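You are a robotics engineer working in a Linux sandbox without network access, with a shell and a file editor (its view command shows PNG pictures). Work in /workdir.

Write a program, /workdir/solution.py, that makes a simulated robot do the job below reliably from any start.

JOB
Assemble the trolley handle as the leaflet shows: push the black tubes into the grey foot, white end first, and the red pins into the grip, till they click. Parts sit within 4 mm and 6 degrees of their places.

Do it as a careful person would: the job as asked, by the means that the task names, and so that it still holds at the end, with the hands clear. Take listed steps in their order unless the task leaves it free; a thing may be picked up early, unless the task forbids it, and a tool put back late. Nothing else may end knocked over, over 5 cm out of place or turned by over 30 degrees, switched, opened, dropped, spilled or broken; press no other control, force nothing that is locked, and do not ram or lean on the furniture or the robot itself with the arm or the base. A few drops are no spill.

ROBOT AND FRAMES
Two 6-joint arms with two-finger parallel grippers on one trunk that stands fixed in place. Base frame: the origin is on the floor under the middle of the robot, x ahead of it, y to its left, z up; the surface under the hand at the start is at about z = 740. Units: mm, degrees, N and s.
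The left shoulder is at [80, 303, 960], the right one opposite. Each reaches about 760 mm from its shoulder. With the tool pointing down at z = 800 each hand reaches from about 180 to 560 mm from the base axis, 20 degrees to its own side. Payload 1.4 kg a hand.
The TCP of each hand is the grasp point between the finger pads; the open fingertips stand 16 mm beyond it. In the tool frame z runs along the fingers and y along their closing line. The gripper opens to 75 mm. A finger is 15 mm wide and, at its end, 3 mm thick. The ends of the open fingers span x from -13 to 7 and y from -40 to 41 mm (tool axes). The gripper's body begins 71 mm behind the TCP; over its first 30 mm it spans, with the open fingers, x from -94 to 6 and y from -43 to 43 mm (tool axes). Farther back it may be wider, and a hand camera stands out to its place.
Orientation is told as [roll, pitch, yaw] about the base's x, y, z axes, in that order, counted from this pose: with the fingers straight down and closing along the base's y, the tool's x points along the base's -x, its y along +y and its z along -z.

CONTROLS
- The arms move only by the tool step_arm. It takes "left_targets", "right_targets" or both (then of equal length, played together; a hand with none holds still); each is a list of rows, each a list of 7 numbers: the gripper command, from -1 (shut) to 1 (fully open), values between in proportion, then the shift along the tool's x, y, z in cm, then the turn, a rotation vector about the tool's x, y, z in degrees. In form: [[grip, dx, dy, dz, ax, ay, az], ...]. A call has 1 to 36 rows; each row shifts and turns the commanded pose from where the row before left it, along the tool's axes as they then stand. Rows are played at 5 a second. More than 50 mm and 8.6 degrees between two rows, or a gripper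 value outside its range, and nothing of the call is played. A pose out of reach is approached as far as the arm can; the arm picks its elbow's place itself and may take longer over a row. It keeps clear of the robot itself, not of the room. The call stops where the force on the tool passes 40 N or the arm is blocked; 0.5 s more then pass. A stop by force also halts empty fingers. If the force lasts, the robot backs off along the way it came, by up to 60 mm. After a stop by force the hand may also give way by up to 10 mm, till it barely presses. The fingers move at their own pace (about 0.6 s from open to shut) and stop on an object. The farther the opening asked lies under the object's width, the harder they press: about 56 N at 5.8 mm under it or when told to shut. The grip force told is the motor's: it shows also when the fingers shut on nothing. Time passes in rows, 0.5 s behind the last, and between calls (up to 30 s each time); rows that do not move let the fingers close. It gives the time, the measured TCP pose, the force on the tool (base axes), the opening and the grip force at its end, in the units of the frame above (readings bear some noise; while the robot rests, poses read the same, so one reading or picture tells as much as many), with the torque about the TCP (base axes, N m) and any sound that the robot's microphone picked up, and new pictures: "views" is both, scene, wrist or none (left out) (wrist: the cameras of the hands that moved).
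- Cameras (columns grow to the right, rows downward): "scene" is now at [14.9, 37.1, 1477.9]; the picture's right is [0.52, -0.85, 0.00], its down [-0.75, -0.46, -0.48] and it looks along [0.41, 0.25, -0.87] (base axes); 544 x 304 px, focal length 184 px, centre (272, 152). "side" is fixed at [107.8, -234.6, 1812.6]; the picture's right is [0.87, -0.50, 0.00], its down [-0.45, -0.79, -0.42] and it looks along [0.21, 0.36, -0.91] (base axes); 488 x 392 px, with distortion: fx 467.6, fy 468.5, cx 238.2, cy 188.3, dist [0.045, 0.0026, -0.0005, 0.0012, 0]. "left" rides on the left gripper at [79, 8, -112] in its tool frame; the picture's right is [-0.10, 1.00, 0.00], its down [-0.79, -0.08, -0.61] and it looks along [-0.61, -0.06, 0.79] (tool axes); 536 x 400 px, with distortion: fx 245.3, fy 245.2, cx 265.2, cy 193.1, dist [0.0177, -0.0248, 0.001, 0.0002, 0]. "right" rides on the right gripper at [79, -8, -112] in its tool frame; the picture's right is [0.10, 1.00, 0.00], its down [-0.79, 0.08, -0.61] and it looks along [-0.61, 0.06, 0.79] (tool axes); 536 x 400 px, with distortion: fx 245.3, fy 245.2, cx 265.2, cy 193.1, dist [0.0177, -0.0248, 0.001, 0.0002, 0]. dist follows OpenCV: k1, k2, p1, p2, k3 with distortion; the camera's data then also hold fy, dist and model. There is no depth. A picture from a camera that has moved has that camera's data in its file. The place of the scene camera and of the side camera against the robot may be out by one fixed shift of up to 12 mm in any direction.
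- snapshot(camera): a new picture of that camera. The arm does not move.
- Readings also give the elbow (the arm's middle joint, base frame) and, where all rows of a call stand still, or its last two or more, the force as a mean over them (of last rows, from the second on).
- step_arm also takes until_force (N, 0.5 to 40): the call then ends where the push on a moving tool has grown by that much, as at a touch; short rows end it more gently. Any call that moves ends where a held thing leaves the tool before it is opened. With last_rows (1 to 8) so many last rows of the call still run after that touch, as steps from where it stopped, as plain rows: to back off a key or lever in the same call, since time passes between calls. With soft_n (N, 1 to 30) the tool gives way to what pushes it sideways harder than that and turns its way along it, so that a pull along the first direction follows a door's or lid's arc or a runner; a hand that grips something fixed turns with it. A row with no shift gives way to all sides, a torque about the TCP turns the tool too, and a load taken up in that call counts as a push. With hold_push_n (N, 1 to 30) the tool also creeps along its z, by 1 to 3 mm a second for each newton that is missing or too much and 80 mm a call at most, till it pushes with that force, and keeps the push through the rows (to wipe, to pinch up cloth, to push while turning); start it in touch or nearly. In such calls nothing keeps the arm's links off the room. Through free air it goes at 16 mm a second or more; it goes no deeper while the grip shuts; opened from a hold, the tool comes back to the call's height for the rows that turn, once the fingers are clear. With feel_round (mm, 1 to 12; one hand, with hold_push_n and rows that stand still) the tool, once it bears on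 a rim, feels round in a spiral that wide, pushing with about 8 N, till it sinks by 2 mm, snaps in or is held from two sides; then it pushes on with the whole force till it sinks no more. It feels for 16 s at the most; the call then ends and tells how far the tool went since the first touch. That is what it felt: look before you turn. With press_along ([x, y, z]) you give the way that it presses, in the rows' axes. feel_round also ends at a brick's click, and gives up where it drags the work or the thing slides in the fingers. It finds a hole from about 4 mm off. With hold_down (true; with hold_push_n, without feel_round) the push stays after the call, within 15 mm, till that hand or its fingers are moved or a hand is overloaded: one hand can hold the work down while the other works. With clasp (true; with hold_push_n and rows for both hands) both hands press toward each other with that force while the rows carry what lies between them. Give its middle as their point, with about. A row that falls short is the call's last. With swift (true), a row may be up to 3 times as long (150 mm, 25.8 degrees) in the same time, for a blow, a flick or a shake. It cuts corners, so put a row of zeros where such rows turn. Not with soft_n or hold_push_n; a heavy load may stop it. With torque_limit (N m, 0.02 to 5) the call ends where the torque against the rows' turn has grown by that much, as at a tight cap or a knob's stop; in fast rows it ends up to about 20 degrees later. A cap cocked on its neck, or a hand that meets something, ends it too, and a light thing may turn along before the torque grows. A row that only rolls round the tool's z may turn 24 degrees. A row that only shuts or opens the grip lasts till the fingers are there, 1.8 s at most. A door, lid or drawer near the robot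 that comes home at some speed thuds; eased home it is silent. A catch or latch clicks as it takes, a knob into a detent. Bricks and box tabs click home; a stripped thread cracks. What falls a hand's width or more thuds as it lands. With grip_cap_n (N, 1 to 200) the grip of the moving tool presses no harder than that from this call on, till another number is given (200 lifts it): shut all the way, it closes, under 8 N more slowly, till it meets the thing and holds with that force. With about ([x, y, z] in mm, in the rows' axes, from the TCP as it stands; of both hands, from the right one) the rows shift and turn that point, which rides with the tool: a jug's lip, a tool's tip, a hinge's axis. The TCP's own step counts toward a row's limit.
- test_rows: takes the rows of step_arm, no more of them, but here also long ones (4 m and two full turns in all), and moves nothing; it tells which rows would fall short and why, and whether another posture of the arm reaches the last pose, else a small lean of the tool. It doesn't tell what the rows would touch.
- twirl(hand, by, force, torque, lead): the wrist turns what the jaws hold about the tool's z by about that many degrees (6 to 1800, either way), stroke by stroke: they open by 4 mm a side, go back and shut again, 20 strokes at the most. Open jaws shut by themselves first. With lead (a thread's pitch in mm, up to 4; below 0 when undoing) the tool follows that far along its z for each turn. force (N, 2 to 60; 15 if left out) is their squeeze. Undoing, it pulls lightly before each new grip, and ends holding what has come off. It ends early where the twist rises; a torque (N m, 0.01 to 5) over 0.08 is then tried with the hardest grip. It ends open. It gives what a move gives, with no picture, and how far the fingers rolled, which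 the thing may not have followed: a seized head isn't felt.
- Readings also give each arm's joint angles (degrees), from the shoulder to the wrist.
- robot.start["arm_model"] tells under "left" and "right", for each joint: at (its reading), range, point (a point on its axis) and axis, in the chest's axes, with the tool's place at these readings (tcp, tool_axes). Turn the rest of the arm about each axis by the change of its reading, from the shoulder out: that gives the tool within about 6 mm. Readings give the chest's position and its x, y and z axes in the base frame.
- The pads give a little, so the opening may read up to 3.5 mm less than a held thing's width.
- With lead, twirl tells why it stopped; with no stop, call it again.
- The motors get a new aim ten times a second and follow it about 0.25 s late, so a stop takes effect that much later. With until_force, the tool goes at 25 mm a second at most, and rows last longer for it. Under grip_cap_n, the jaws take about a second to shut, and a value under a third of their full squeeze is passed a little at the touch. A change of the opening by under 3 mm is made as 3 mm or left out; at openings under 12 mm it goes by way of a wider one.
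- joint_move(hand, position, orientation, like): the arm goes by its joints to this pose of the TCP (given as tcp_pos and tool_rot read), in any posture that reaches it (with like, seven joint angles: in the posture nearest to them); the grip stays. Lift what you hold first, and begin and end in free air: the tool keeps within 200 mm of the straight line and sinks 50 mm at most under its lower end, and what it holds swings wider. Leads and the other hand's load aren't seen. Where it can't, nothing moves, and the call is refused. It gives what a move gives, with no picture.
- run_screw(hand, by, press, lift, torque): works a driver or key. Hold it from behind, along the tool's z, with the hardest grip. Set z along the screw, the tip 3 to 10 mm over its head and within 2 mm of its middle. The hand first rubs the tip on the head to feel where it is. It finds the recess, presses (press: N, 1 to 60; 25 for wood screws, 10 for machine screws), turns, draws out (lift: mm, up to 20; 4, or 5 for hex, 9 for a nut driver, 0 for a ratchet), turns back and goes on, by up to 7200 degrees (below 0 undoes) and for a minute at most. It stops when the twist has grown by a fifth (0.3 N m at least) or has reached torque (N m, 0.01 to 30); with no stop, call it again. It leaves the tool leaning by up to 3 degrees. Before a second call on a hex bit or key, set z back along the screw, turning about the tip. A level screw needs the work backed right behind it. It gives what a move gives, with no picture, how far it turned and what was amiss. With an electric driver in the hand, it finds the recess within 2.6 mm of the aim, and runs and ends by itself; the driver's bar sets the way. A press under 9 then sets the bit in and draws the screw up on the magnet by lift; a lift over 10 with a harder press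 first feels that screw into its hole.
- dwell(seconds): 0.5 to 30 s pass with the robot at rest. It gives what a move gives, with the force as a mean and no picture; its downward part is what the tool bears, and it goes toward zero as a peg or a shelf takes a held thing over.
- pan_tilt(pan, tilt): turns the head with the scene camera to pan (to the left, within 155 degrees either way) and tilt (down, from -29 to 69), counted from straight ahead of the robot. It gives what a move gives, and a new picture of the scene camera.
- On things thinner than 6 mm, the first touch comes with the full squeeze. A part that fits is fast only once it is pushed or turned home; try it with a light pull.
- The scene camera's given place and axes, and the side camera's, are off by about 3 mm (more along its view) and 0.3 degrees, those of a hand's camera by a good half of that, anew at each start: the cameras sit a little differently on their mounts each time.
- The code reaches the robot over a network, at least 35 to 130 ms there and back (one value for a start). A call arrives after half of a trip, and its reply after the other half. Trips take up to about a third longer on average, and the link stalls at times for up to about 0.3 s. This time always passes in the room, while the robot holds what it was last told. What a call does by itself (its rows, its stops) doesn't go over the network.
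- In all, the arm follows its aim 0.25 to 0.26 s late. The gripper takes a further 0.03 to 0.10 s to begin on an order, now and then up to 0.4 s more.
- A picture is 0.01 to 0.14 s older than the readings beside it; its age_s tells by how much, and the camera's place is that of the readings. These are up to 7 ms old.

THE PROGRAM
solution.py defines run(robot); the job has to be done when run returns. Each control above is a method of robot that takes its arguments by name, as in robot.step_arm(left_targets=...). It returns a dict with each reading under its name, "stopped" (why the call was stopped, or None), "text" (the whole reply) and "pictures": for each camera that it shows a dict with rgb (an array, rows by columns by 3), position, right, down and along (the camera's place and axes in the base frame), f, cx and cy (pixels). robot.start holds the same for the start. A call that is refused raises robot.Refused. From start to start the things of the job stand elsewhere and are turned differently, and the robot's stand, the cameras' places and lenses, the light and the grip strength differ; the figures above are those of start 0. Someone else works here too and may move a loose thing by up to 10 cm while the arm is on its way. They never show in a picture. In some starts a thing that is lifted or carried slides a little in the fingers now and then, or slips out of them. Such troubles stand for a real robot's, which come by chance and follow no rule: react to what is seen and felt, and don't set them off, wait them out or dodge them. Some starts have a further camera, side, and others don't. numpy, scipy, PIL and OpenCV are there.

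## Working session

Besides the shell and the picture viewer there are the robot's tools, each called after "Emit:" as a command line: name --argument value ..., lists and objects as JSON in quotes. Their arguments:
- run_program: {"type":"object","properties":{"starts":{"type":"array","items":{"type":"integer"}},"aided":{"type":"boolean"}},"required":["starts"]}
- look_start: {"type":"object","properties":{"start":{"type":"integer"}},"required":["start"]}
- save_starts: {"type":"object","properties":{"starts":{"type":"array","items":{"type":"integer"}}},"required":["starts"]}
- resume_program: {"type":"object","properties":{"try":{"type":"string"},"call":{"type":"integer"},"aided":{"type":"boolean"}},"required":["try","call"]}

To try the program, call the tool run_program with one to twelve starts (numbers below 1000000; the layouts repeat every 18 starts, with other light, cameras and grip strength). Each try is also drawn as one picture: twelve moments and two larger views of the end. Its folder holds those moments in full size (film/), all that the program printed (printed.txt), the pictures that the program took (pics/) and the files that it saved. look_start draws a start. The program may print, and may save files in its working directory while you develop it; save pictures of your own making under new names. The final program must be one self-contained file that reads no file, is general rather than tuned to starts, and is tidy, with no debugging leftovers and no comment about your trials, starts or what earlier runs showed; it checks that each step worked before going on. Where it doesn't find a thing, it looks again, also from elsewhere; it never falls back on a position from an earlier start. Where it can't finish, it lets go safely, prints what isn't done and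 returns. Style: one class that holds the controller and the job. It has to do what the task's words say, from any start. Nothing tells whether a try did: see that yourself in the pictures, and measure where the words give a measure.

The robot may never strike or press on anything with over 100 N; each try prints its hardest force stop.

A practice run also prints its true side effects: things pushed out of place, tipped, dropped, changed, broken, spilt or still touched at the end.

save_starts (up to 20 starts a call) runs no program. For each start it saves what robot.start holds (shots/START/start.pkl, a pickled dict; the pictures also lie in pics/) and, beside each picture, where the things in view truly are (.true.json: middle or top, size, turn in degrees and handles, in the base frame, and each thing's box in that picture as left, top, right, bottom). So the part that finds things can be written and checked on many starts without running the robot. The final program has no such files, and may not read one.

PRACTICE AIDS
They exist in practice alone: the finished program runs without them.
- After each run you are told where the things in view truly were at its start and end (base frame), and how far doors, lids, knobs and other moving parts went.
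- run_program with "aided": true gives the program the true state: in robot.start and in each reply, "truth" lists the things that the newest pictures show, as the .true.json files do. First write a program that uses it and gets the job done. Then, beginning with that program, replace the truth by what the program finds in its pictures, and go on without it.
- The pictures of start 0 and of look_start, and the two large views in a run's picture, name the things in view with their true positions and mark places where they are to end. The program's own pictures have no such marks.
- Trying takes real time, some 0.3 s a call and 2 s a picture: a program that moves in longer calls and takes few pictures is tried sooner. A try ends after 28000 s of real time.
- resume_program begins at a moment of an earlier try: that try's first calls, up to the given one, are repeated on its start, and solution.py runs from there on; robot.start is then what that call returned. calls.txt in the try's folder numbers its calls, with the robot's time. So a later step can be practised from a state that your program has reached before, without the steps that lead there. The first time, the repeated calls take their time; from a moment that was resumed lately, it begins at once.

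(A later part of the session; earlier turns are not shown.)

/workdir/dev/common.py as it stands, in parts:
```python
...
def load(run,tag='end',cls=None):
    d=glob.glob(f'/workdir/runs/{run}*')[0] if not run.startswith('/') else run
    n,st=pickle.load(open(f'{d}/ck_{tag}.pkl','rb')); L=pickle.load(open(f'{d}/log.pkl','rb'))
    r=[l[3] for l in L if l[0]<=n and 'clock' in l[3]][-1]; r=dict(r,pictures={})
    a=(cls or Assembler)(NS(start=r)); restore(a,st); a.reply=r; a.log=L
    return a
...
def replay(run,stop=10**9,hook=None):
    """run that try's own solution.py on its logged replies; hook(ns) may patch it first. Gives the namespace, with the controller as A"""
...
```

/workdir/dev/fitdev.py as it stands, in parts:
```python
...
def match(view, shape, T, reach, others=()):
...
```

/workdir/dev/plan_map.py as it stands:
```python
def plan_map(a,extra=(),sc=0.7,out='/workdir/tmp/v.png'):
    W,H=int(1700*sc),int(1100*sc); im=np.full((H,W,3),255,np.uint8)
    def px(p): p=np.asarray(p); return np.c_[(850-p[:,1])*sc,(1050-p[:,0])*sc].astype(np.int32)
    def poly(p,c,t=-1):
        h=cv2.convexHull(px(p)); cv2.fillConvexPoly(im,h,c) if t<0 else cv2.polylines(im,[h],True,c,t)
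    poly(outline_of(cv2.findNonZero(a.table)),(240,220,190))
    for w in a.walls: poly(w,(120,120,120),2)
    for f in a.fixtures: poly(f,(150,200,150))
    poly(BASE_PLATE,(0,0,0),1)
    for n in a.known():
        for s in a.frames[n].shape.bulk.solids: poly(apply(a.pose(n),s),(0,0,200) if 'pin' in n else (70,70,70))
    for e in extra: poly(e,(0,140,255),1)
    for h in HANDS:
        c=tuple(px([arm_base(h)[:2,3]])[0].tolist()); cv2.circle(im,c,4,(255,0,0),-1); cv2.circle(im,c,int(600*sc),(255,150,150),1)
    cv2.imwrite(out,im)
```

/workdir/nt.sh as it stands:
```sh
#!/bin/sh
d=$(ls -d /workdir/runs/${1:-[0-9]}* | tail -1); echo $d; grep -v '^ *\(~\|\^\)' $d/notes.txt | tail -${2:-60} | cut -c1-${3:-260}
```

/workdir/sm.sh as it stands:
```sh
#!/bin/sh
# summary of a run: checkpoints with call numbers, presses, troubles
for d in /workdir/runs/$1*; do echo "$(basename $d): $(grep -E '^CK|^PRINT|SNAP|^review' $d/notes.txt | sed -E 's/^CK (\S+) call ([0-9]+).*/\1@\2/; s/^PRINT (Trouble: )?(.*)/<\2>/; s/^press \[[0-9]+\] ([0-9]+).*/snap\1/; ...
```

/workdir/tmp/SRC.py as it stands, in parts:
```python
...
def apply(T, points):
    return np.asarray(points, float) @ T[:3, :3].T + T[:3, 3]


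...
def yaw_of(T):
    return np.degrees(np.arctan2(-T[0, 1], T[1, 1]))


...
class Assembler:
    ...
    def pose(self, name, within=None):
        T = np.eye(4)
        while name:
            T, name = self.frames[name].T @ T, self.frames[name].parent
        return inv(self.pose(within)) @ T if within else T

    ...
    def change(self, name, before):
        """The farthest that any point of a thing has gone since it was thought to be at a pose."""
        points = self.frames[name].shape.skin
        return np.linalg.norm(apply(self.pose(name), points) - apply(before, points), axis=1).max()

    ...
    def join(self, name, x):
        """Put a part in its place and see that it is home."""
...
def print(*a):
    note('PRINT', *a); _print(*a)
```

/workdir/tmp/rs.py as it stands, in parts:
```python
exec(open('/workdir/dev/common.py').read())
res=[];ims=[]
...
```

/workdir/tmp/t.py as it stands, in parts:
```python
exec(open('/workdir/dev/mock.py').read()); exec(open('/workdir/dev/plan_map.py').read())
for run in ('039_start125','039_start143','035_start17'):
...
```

View /workdir/tmp/v.png

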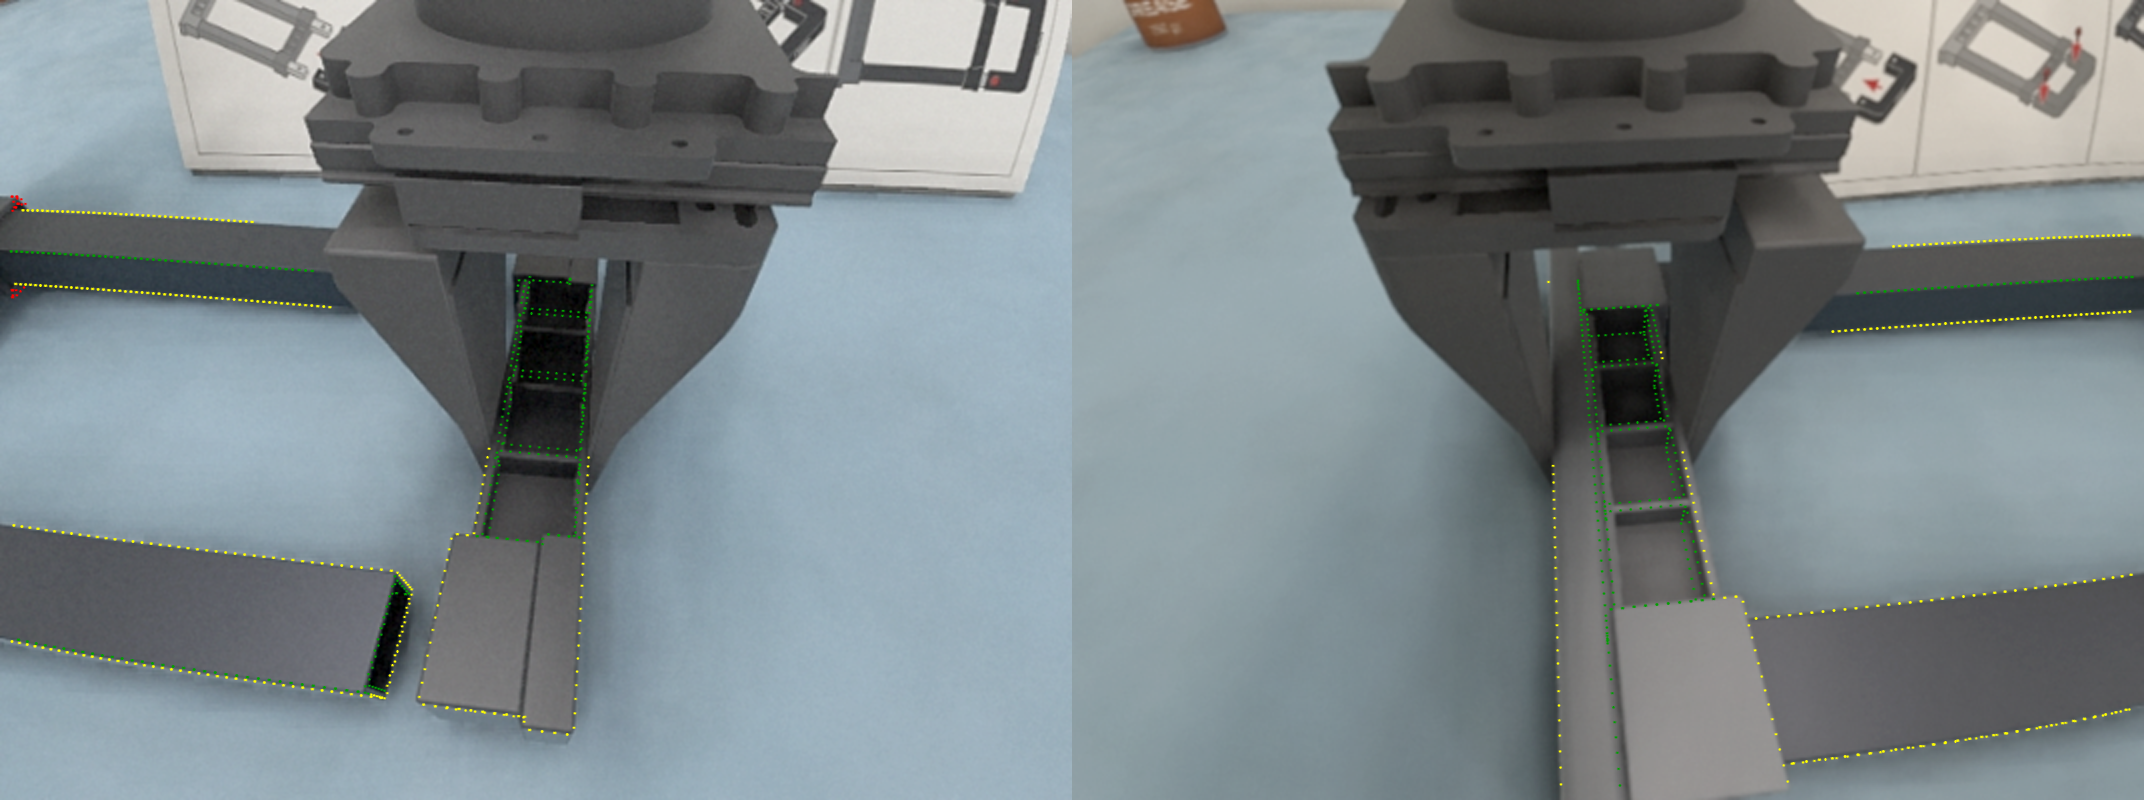

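```bash
cd /workdir; cat > tmp/q.py <<'E'
import glob,re,numpy as np,collections
np.set_printoptions(precision=1,suppress=True,linewidth=200)
num=lambda s:np.array([float(v) for v in re.findall(r'-?\d+\.?\d*',s)])
R=collections.defaultdict(list)
for d in sorted(glob.glob('/workdir/runs/03[4-9]_*')):
    kind=None; last=None; shoves=0
    for l in open(d+'/notes.txt'):
        m=re.match(r'\[\d+ \d+s\] (\w+) ?(\w+)?',l)
        if m:
            kind=m[2] if m[1]=='engage' else None; first=True; last=None
        elif kind and l.startswith('     true'):
            t=num(l.split('yaw')[0]); e=num(l.split('est')[1].split('sd')[0]); last=(t,e)
        elif kind and l.startswith('shove') and first and last:
            first=False; off=num(l.split('off')[1].split('rot')[0])
            R[kind].append((d[-12:],last[1]-last[0],last[1],off))
for k,v in R.items():
    E=np.array([x[1] for x in v]); O=np.array([x[3] for x in v]); S=np.array([x[2] for x in v])
    print(k,len(v),'err mean',E.mean(0),'sd',E.std(0),'est z',np.percentile(S[:,2],[0,5,50,95,100]),'est x',np.percentile(np.abs(np.abs(S[:,0])-65*(k not in('bezel','grip'))),[50,95,100]))
    if k in('bezel','grip'): print('  ',[(x[0][-8:],x[1][2].round(1)) for x in v if abs(x[1][2])>1.9])
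E
python3 tmp/q.py; cat src/c_vision.py | sed -n 95,235p
```

```text
outer 59 err mean [ 0.9 -0.6 -0.3] sd [1.2 0.8 0.6] est z [0.2 0.6 1.4 2.4 2.7] est x [0.2 1.1 1.8]
bezel 30 err mean [-0.2 -0.6  0.6] sd [1.3 0.7 1. ] est z [ 2.1  2.4  3.2  4.  10.2] est x [0.4 0.7 5.2]
   [('start123', np.float64(5.2))]
inner 53 err mean [ 0.3 -1.6  0. ] sd [2.1 1.4 0.5] est z [-0.1  0.1  0.8  1.3  2.2] est x [0.3 1.  1.3]
grip 25 err mean [-0.1  1.   0.4] sd [1.7 0.7 0.9] est z [1.6 2.2 3.2 3.8 4.5] est x [0.3 1.5 2.2]
   [('start113', np.float64(2.0)), ('start131', np.float64(2.5))]
pin 48 err mean [ 0.2 -0.4  0.6] sd [1.4 0.9 0.8] est z [31.2 31.9 32.9 34.3 34.4] est x [0.5 0.9 1.7]

def visible_edges(view, shape, T, others=()):
    """The edge points that the camera sees of a shape at T; others lists (solids, pose, margin) of what may hide them."""
    eye = inv(T)[:3, 3]
    sight = eye - shape.point
    distance = np.linalg.norm(sight, axis=1)
    facing = np.einsum('nk,njk->nj', sight / distance[:, None], shape.faces)
    rim = (facing[:, 0] * facing[:, 1] < 0) & ~shape.hollow
    p = apply(T, shape.point)
    pixel = project(view, p)
    ok = np.where(shape.smooth, rim, facing.max(1) > np.where(shape.drawn, 0.25, 0.02))
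    ok &= (p[:, 2] > 25) & (pixel > 5).all(1) & (pixel < view.size - 6).all(1)
    if shape.colour == 'silver':
        ok &= (shape.point[:, 2] > shape.rest - 0.1) | (np.abs(shape.point[:, 1]) > shape.boxes[0][3] - 0.1)
    i = np.flatnonzero(ok)
    for body, pose, margin in others:
        if len(i):
            back = inv(pose)
            i = i[~ray_hits(body, back[:3, 3], apply(back, p[i]), 1 - 1 / distance[i], margin)]
    if len(i):
        i = i[~ray_hits(shape.body, eye, shape.point[i], 1 - 0.6 / distance[i], -0.1)]
    tangent = (project(view, apply(T, shape.point[i] + 0.2 * shape.along[i])) - pixel[i]) / 0.2
    span = np.linalg.norm(tangent, axis=1)
    i, tangent, span = i[span > 0.05], tangent[span > 0.05], span[span > 0.05]
    if len(i) < 6:
        return None
    tangent /= span[:, None]
    normal = np.c_[-tangent[:, 1], tangent[:, 0]]
    across = (np.c_[normal / view.focal, np.zeros(len(i))] * p[i, 2:]) @ T[:3, :3]
    solid = [ray_hits(shape.outline, eye, shape.point[i] + s * 1.2 * across, 9.0) for s in (1, -1)]
    normal[solid[0] & ~solid[1]] *= -1
    return NS(index=i, point=shape.point[i], pixel=pixel[i], normal=normal, tangent=tangent, border=solid[0] != solid[1], length=span * shape.length[i],
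              grazing=(facing[i].max(1) < 0.25) & ~shape.smooth[i])


def ground_of(view, shape):
    """How much each pixel looks like the ground that this shape stands out from."""
    return 1 - view.red if shape.colour == 'red' else view.mat


def edge_map(view, shape, blur):
    """Per pixel the slope of the ground and the doubled direction of any edge, both about 1 on a clean edge."""
    key = (shape.colour == 'red', blur)
    if key not in view.maps:
        ground = ground_of(view, shape)
        dx, dy = (cv2.Sobel(view.shades[..., :2], cv2.CV_32F, a, b) / 8 for a, b in ((1, 0), (0, 1)))
        power = (dx * dx + dy * dy).sum(2) + 20
        layers = [cv2.Sobel(ground, cv2.CV_32F, a, b) / 8 for a, b in ((1, 0), (0, 1))]
        layers += [(dx * dx - dy * dy).sum(2) / power / 3, (2 * dx * dy).sum(2) / power / 3]
        view.maps[key] = cv2.GaussianBlur(np.dstack(layers), (0, 0), blur) * np.float32(2.5 * np.hypot(blur, 1))
    return view.maps[key]


def search_pose(view, shape, T, edges, spread):
    """The twist, within a covariance, that lays these edges best on the picture's: sampling from coarse to fine."""
    rng = np.random.default_rng(0)
    weight = edges.length * np.where(edges.border, 1, 0.4)
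    k = rng.choice(len(weight), 240, p=weight / weight.sum())
    point, normal = edges.point[k], edges.normal[k]
    wanted = np.c_[normal * edges.border[k, None], 0.5 * (normal[:, 0] ** 2 - normal[:, 1] ** 2), normal.prod(1)].astype(np.float32)
    rates = pixel_rates(view, T, point)
    across = np.einsum('nk,nkj->nj', normal, rates)
    width = np.sqrt(np.einsum('ni,ij,nj->n', across, spread, across).mean())
    whiten = np.linalg.inv(np.linalg.cholesky(spread))
    best, cloud, count = np.zeros((1, 6)), spread, 2500 if width > 4 else 500
    for blur in [b for b in (6.0, 4.0, 2.5) if b < width / 1.5][:3] + [1.5, 1.0, 1.0]:
        twists = np.vstack([best, best[rng.integers(len(best), size=count)] + rng.multivariate_normal(np.zeros(6), cloud, count)])
        moved = point + twists[:, None, :3] + np.cross(np.radians(twists[:, None, 3:]), point)
        pixels = project(view, apply(T, moved).astype(np.float32))
        score = np.einsum('mnk,nk->m', lookup(edge_map(view, shape, blur), pixels), wanted) / len(k) - 0.004 * ((twists @ whiten.T) ** 2).sum(1)
        order = np.argsort(-score)
        best, count = twists[order[:6]], 500
        cloud = 0.5 * np.cov(twists[order[:25]].T) + 0.001 * spread
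    return best[0]


def match_edges(view, shape, edges, reach, crowded):
    """For each edge point the offset to the picture's nearest edge along its normal, and a weight."""
    steps = np.arange(-reach - 2.5, reach + 2.6, 0.5)
    line = edges.pixel[:, None] + steps[None, :, None] * edges.normal[:, None]
    shades = sum(lookup(view.shades, line + t * edges.tangent[:, None]) for t in (-1.2, 0, 1.2)) / 3
    slope = (shades[:, 7:-3] - shades[:, 3:-7]) / 2
    linear = (np.maximum(shades[..., 0], 1) / 128) ** GAMMA * 64 / GAMMA
    strength, sharp = np.hypot(slope[..., 0], slope[..., 1]), np.hypot(linear[:, 7:-3] - linear[:, 3:-7], 0.5 * slope[..., 1])
    if shape.colour == 'red':
        strength = sharp = np.maximum(-slope[..., 2], 0) * edges.border[:, None]
    steps = steps[5:-5]
    peak = np.zeros(sharp.shape, bool)
    peak[:, 1:-1] = (sharp[:, 1:-1] >= sharp[:, :-2]) & (sharp[:, 1:-1] > sharp[:, 2:])
    trust = peak * (strength > 2) * strength ** 2 / (strength ** 2 + 25)
    rows, k = np.arange(len(trust)), np.clip((trust * np.exp(-(steps / reach) ** 2)).argmax(1), 1, len(steps) - 2)
    a, b, c = (sharp[rows, k + j] for j in (-1, 0, 1))
    offset = np.clip(steps[k] + 0.25 * (a - c) / np.minimum(a - 2 * b + c, -1e-6), -reach, reach)
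    gaps = edges.pixel[:, None] - edges.pixel[None]
    aside, ahead = (np.abs(np.einsum('ijk,ik->ij', gaps, way)) for way in (edges.normal, edges.tangent))
    twin = ((aside > 0.3) & (aside < 2.2) & (ahead < edges.length / 2 + 0.5) & (np.abs(edges.normal @ edges.normal.T) > 0.9)).any(1)
    weight = trust[rows, k] * edges.length * np.where(twin, 0.3 * edges.border, 1) * np.where(crowded, 0.5, 1)
    return offset, weight


def fit_pose(view, shape, T, spread, others, clutter):
    """Refine a shape's pose on the picture's edges. Gives the twist, its information, and how well the outline and a tube's ends agree."""
    twist, prior = np.zeros(6), np.linalg.inv(spread)
    edges = visible_edges(view, shape, T, others)
    if edges is None:
        return None
    across = np.einsum('nk,nkj->nj', edges.normal, pixel_rates(view, T, edges.point))
    if np.einsum('ni,ij,nj->n', across, spread, across).max() > 1:
        twist = search_pose(view, shape, T, edges, spread)
    for reach in (3.0, 2.0, 1.5):
        now = T @ from_twist(twist)
        edges = visible_edges(view, shape, now, others)
        if edges is None:
            return None
        outside = edges.pixel + 3 * edges.normal
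        crowded = lookup(clutter, outside) > 0
        offset, weight = match_edges(view, shape, edges, reach, crowded)
        across = np.einsum('nk,nkj->nj', edges.normal, pixel_rates(view, now, edges.point))
        step = np.zeros(6)
        for _ in range(3):
            w = weight / (1 + ((offset - across @ step) / (0.3 * reach)) ** 2) ** 2
            information = across.T @ (across * w[:, None])
            pull = across.T @ (w * offset) + information @ twist
            step = np.linalg.solve(information + prior, pull) - twist
        twist = twist + step
    clear = edges.border & (~crowded | (shape.colour == 'red'))
    ground = ground_of(view, shape)
    contrast = lookup(ground, outside) - lookup(ground, edges.pixel - 2 * edges.normal)
    met = (weight > 0) & (np.abs(offset - across @ step) < 1)
    shown = met | (contrast > 0.5)
    seen = (edges.length * np.where(edges.grazing & ~shown, 0.3, 1))[clear].sum()
    lengthwise = np.abs(shape.along[edges.index, 1]) > 0.5
    ends = [edges.length * (kind & (s * edges.point[:, 1] > max(shape.boxes[0][3] - 19, 90))) for s in (1, -1)
            for kind in (lengthwise & clear, ~lengthwise & (clear | ~edges.border & (weight > 0)))]
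    sharp = met & (weight > 0.25 * edges.length) | edges.border & (contrast > 0.5)
    return NS(twist=twist, information=information, pull=pull, seen=seen, length=edges.length.sum(),
              ends=min([end @ sharp / end.sum() for end in ends if end.sum() > 12], default=1),
              agreement=edges.length[clear & shown].sum() / max(seen, 1e-6),
              support=(edges.length * met).sum() / edges.length.sum())
```

```bash
cd /workdir; cat > tmp/q.py <<'E'
import glob,pickle,numpy as np
for f in sorted(glob.glob('/workdir/runs/0[23]*/log.pkl')):
    L=[l for l in pickle.load(open(f,'rb')) if 'clock' in l[3]]
    for p,l,nx in zip(L,L[1:],L[2:]):
        r=l[3]
        why=r['stopped'] or ('out of reach' in r['text'] and 'out of reach')
        if why and 'left_targets' not in l[2] and p[3]['left_ft_force'][2]>8:
            print(f[14:-8],l[0],str(why)[:90],p[3]['left_ft_force'][2],r['left_ft_force'][2],nx[3]['left_ft_force'][2])
E
python3 tmp/q.py; ./nt.sh 039_start136 900 170 | grep -v "^     true\|^shove" | awk '/CK 3inner/{f=1} f' | head -20;  ./sm.sh 039_start136
```

```text
032_start2 487 out of reach 16.6 17.2 17.3
039_start123 593 stopped in row 2 (right hand): the force on the tool passed its limit at 40 N (the reading 17.5 1.5 0.1
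CK 3inner call 946 t 1066.0
[946 1066s] join inner 2 65.0
[946 1066s] fetch inner 2
PRINT Trouble: cannot get the inner 2 into the right hand
   at Trouble attempt:1929 > fit_next:1948 > join:1899 > enter:1855 > fetch:1666
[1125 1084s] recover
[1125 1084s] search
[1125 1084s] join inner 2 65.0
[1125 1084s] fetch inner 2
PRINT Trouble: cannot get the inner 2 into the right hand
   at Trouble attempt:1929 > fit_next:1948 > join:1899 > enter:1855 > fetch:1666
[1299 1084s] recover
[1299 1084s] search
[1299 1084s] join inner 2 65.0
[1299 1084s] fetch inner 2
PRINT Trouble: cannot get the inner 2 into the right hand
   at Trouble attempt:1929 > fit_next:1948 > join:1899 > enter:1855 > fetch:1666
[1473 1084s] recover
[1473 1084s] search
[1473 1084s] join inner 2 65.0
039_start136: survey@47 foot@73 <the outer 1 has moved> snap23 0outer@260 <stopped in row 14 (left hand): the held thing left the tool; the commanded pose is now the measured one> snap23 1outer@648 rbe1.5 2bezel@794 rin1.8 3inner@946 <cannot get the inner 2 into the right hand> <cannot get the inner 2 into the right hand> <cannot get the inner 2 into the right hand> <cannot get the inner 2 into the right hand> <cannot get the inner 2 into the right hand> <cannot get the inner 2 into the right hand> <cannot get the inner 2 into the right hand> <cannot get the inner 2 into the right hand> <EXC Trouble('gave up') drive:2027 > body:2069 > must:2058> end@2343 
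```

```bash
cd /workdir; cat > tmp/q.py <<'E'
exec(open('/workdir/dev/common.py').read()); exec(open('/workdir/dev/plan_map.py').read())
import collections
def hook(ns):
    A=ns['Assembler']; al=A.allowed
    def allowed(a,hand,poses):
        ok=al(a,hand,poses); n=ns['R'].n
        if n>946:
            fr=[f.name for f in traceback.extract_stack()][-5:-1]
            T=poses[-1]; print(n,hand,'drag' if 'drag' in fr else fr[-3:],T[:3,3].round(),T[:3,2].round(2).tolist(),ok,ns['R'].L[ns['R'].i][3]['text'][17:140] if not ok else '')
        return ok
    A.allowed=allowed
ns=replay('039_start136',1125,hook); plan_map(ns['A'],sc=0.6); print(ns['A'].pose('inner 2')[:3,3],yaw_of(ns['A'].pose('inner 2')))
E
python3 tmp/q.py > tmp/o.txt; grep -c drag tmp/o.txt; grep -v drag tmp/o.txt | awk 'NR%12==0' | cut -c1-250; grep drag tmp/o.txt | head -20 | cut -c1-250; tail -1 tmp/o.txt
```

```text
14
957 left ['relocate', '<genexpr>', 'clear_of_body'] [ 183. -100.  760.] [-0.26, -0.01, -0.97] False all short: row 11, 12, 13, 14, 15, 16, 17 (row 11: the arm would meet the robot's body; short by 7.0 mm and 0.0 degrees; no
969 left ['relocate', '<genexpr>', 'clear_of_body'] [183. -93. 760.] [-0.21, -0.51, -0.84] False all short: row 11, 12, 13, 14, 15, 16, 17 (row 11: the arm would meet the robot's body; short by 9.0 mm and 0.0 degrees; no
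981 left ['relocate', '<genexpr>', 'clear_of_body'] [176. 107. 761.] [-0.26, 0.25, -0.93] False all short: row 12, 13, 14, 15, 16, 17, 18 (row 12: the arm would meet the robot's body; short by 15.0 mm and 0.0 degrees; n
995 right ['relocate', '<genexpr>', 'clear_of_body'] [181. -43. 761.] [-0.26, 0.25, -0.93] False fall short: row 15, 16, 17, 18, 19, 20 (row 15: the arm would meet the robot's body; short by 15.0 mm and 0.0 degrees; no c
1007 right ['relocate', '<genexpr>', 'clear_of_body'] [ 184. -137.  760.] [-0.24, 0.49, -0.84] False fall short: row 15, 16, 17, 18, 19, 20 (row 15: the arm would meet the robot's body; short by 9.0 mm and 0.0 degrees; no cl
1019 right ['relocate', '<genexpr>', 'clear_of_body'] [177.  77. 761.] [-0.26, 0.25, -0.93] False fall short: row 14, 15, 16, 17, 18, 19, 20 (row 14: the arm would meet the robot's body; short by 7.0 mm and 0.0 degrees; n
1031 right ['relocate', '<genexpr>', 'clear_of_body'] [ 184. -139.  760.] [-0.22, 0.64, -0.74] False fall short: row 15, 16, 17, 18, 19, 20 (row 15: the arm would meet the robot's body; short by 10.0 mm and 0.0 degrees; no c
1043 left ['relocate', '<genexpr>', 'clear_of_body'] [182. -67. 761.] [-0.24, -0.27, -0.93] False all short: row 13, 14, 15, 16, 17, 18, 19 (row 13: the arm would meet the robot's body; short by 7.0 mm and 0.0 degrees; no
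1055 left ['relocate', '<genexpr>', 'clear_of_body'] [ 184. -130.  760.] [-0.26, -0.01, -0.97] False all short: row 13, 14, 15, 16, 17, 18, 19 (row 13: the arm would meet the robot's body; short by 6.0 mm and 0.0 degrees; no
1067 left ['relocate', '<genexpr>', 'clear_of_body'] [177.  73. 761.] [-0.24, 0.49, -0.84] False all short: row 13, 14, 15, 16, 17, 18, 19, 20 (row 13: the arm would meet the robot's body; short by 7.0 mm and 0.0 degrees
1079 right ['relocate', '<genexpr>', 'clear_of_body'] [181. -47. 760.] [-0.24, 0.49, -0.84] False fall short: row 15, 16, 17, 18, 19, 20 (row 15: the arm would meet the robot's body; short by 15.0 mm and 0.0 degrees; no c
1091 right ['relocate', '<genexpr>', 'clear_of_body'] [180.  -7. 761.] [-0.24, -0.27, -0.93] False fall short: row 15, 16, 17, 18, 19, 20, 21 (row 15: the arm would meet the robot's body; short by 13.0 mm and 0.0 degrees; 
1103 right ['relocate', '<genexpr>', 'clear_of_body'] [176. 110. 760.] [-0.26, -0.01, -0.97] False fall short: row 14, 15, 16, 17, 18, 19, 20 (row 14: the arm would meet the robot's body; short by 10.0 mm and 0.0 degrees; 
1112 left drag [181. -10. 769.] [-0.26, -0.0, -0.97] False all short: row 12, 13, 14, 15, 16, 17, 18, 19 (row 12: the arm would meet the robot's body; short by 36.0 mm and 0.0 degree
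1113 left drag [185.  -5. 766.] [-0.5, -0.29, -0.82] False all short: row 11, 12, 13, 14, 15, 16, 17, 18 (row 11: the arm would meet the robot's body; short by 26.0 mm and 0.0 degree
1114 left drag [183.  95. 766.] [-0.57, -0.0, -0.82] False all short: row 13, 14, 15, 16, 17, 18, 19, 20 (row 13: the arm would meet the robot's body; short by 28.0 mm and 0.0 degree
1115 left drag [181.  99. 766.] [-0.5, -0.29, -0.82] False all short: row 11, 12, 13, 14, 15, 16, 17, 18 (row 11: the arm would meet the robot's body; short by 27.0 mm and 0.0 degree
1116 left drag [181. -10. 769.] [-0.26, -0.0, -0.97] False all short: row 12, 13, 14, 15, 16, 17, 18, 19 (row 12: the arm would meet the robot's body; short by 36.0 mm and 0.0 degree
1117 left drag [186. -10. 766.] [-0.57, -0.0, -0.82] False all short: row 13, 14, 15, 16, 17, 18, 19, 20 (row 13: the arm would meet the robot's body; short by 27.0 mm and 1.0 degree
1118 left drag [185.  -5. 766.] [-0.5, -0.29, -0.82] False all short: row 11, 12, 13, 14, 15, 16, 17, 18 (row 11: the arm would meet the robot's body; short by 26.0 mm and 0.0 degree
1119 left drag [183.  95. 766.] [-0.57, -0.0, -0.82] False all short: row 13, 14, 15, 16, 17, 18, 19, 20 (row 13: the arm would meet the robot's body; short by 28.0 mm and 0.0 degree
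1120 left drag [181.  99. 766.] [-0.5, -0.29, -0.82] False all short: row 11, 12, 13, 14, 15, 16, 17, 18 (row 11: the arm would meet the robot's body; short by 27.0 mm and 0.0 degree
1121 left drag [181.  90. 766.] [-0.5, 0.29, -0.82] False all short: row 14, 15, 16, 17, 18, 19, 20, 21 (row 14: the arm would meet the robot's body; short by 50.0 mm and 0.0 degree
1122 left drag [183. 101. 764.] [-0.61, -0.35, -0.71] False all short: row 11, 12, 13, 14, 15, 16, 17, 18 (row 11: the arm would meet the robot's body; short by 26.0 mm and 0.0 degree
1123 left drag [181.  90. 766.] [-0.5, 0.29, -0.82] False all short: row 14, 15, 16, 17, 18, 19, 20, 21 (row 14: the arm would meet the robot's body; short by 50.0 mm and 0.0 degree
1124 left drag [185.  95. 764.] [-0.71, -0.0, -0.71] False all short: row 13, 14, 15, 16, 17, 18, 19, 20 (row 13: the arm would meet the robot's body; short by 26.0 mm and 1.0 degree
1125 left drag [186. -10. 766.] [-0.57, -0.0, -0.82] False all short: row 13, 14, 15, 16, 17, 18, 19, 20 (row 13: the arm would meet the robot's body; short by 27.0 mm and 1.0 degree
[181.9 -10.  746.6] 1.9293048857336588
```

View /workdir/tmp/v.png

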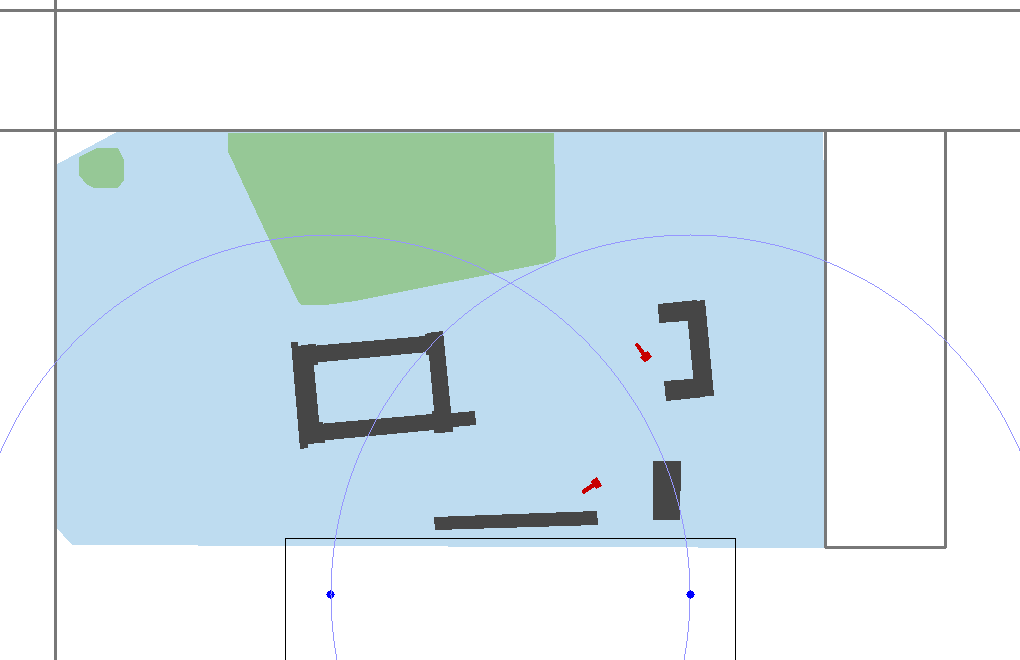

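```bash
cd /workdir; cat > tmp/q.py <<'E'
exec(open('/workdir/dev/common.py').read())
import re
rows=[]
for d in sorted(glob.glob('/workdir/runs/03[4-9]_*')):
    try: n,st=pickle.load(open(d+'/ck_end.pkl','rb'))
    except Exception: continue
    if st['site'] is None: continue
    a=load(d); s=int(d.split('start')[1])
    near=apply(a.site,(-65,-245,0))
    rows.append(f"{s%18:2d} {d[14:]} site {a.site[:2,3]} {yaw_of(a.site):.0f} near {near[:2].round()} drift {a.change('foot',a.site):.0f} {'DONE' if 'DONE' in open(d+'/notes.txt').read() else '--'}")
print('\n'.join(sorted(rows)))
E
python3 tmp/q.py
```

```text
 0 038_start108 site [435. 210.] 5 near [392. -40.] drift 2 DONE
 1 038_start109 site [450. 300.] -10 near [343.  70.] drift 7 DONE
 2 038_start110 site [465. 255.] -5 near [379.  17.] drift 4 DONE
 3 035_start3 site [495. 240.] -5 near [409.   2.] drift 9 DONE
 3 038_start111 site [495. 240.] -5 near [409.   2.] drift 10 DONE
 4 038_start112 site [480. 255.] -5 near [394.  17.] drift 7 DONE
 5 034_start5 site [405. 300.] -0 near [340.  55.] drift 7 DONE
 5 038_start113 site [390. 315.] -0 near [325.  70.] drift 15 --
 5 039_start113 site [390. 315.] -5 near [304.  77.] drift 5 DONE
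 5 039_start131 site [420. 300.] -10 near [313.  70.] drift 13 DONE
 6 035_start6 site [480. 195.] -0 near [415. -50.] drift 10 DONE
 6 038_start114 site [480. 225.] -0 near [415. -20.] drift 7 DONE
 7 034_start7 site [420. 315.] -10 near [313.  85.] drift 10 DONE
 7 038_start115 site [405. 315.] -5 near [319.  77.] drift 5 --
 7 039_start115 site [405. 315.] -5 near [319.  77.] drift 56 --
 7 039_start133 site [405. 285.] -10 near [298.  55.] drift 6 DONE
 8 038_start116 site [450. 270.] -0 near [385.  25.] drift 10 DONE
 9 038_start117 site [465. 255.] -5 near [379.  17.] drift 6 DONE
10 034_start10 site [375. 330.] 5 near [332.  80.] drift 8 --
10 035_start10 site [375. 330.] 5 near [332.  80.] drift 9 --
10 036_start10 site [375. 330.] 5 near [332.  80.] drift 14 DONE
10 038_start118 site [375. 330.] -0 near [310.  85.] drift 5 DONE
10 039_start136 site [390. 330.] 5 near [347.  80.] drift 8 --
11 038_start119 site [420. 300.] -0 near [355.  55.] drift 8 DONE
12 039_start120 site [465. 270.] -5 near [379.  32.] drift 4 DONE
13 039_start121 site [420. 300.] -0 near [355.  55.] drift 14 DONE
14 039_start122 site [420. 315.] -5 near [334.  77.] drift 4 DONE
15 034_start15 site [405. 315.] 5 near [362.  65.] drift 9 DONE
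15 039_start123 site [390. 240.] 10 near [369. -13.] drift 16 --
16 039_start124 site [450. 210.] 5 near [407. -40.] drift 7 DONE
17 035_start17 site [420.   0.] -10 near [ 313. -230.] drift 5 --
17 037_start17 site [420.   0.] -10 near [ 313. -230.] drift 7 DONE
```

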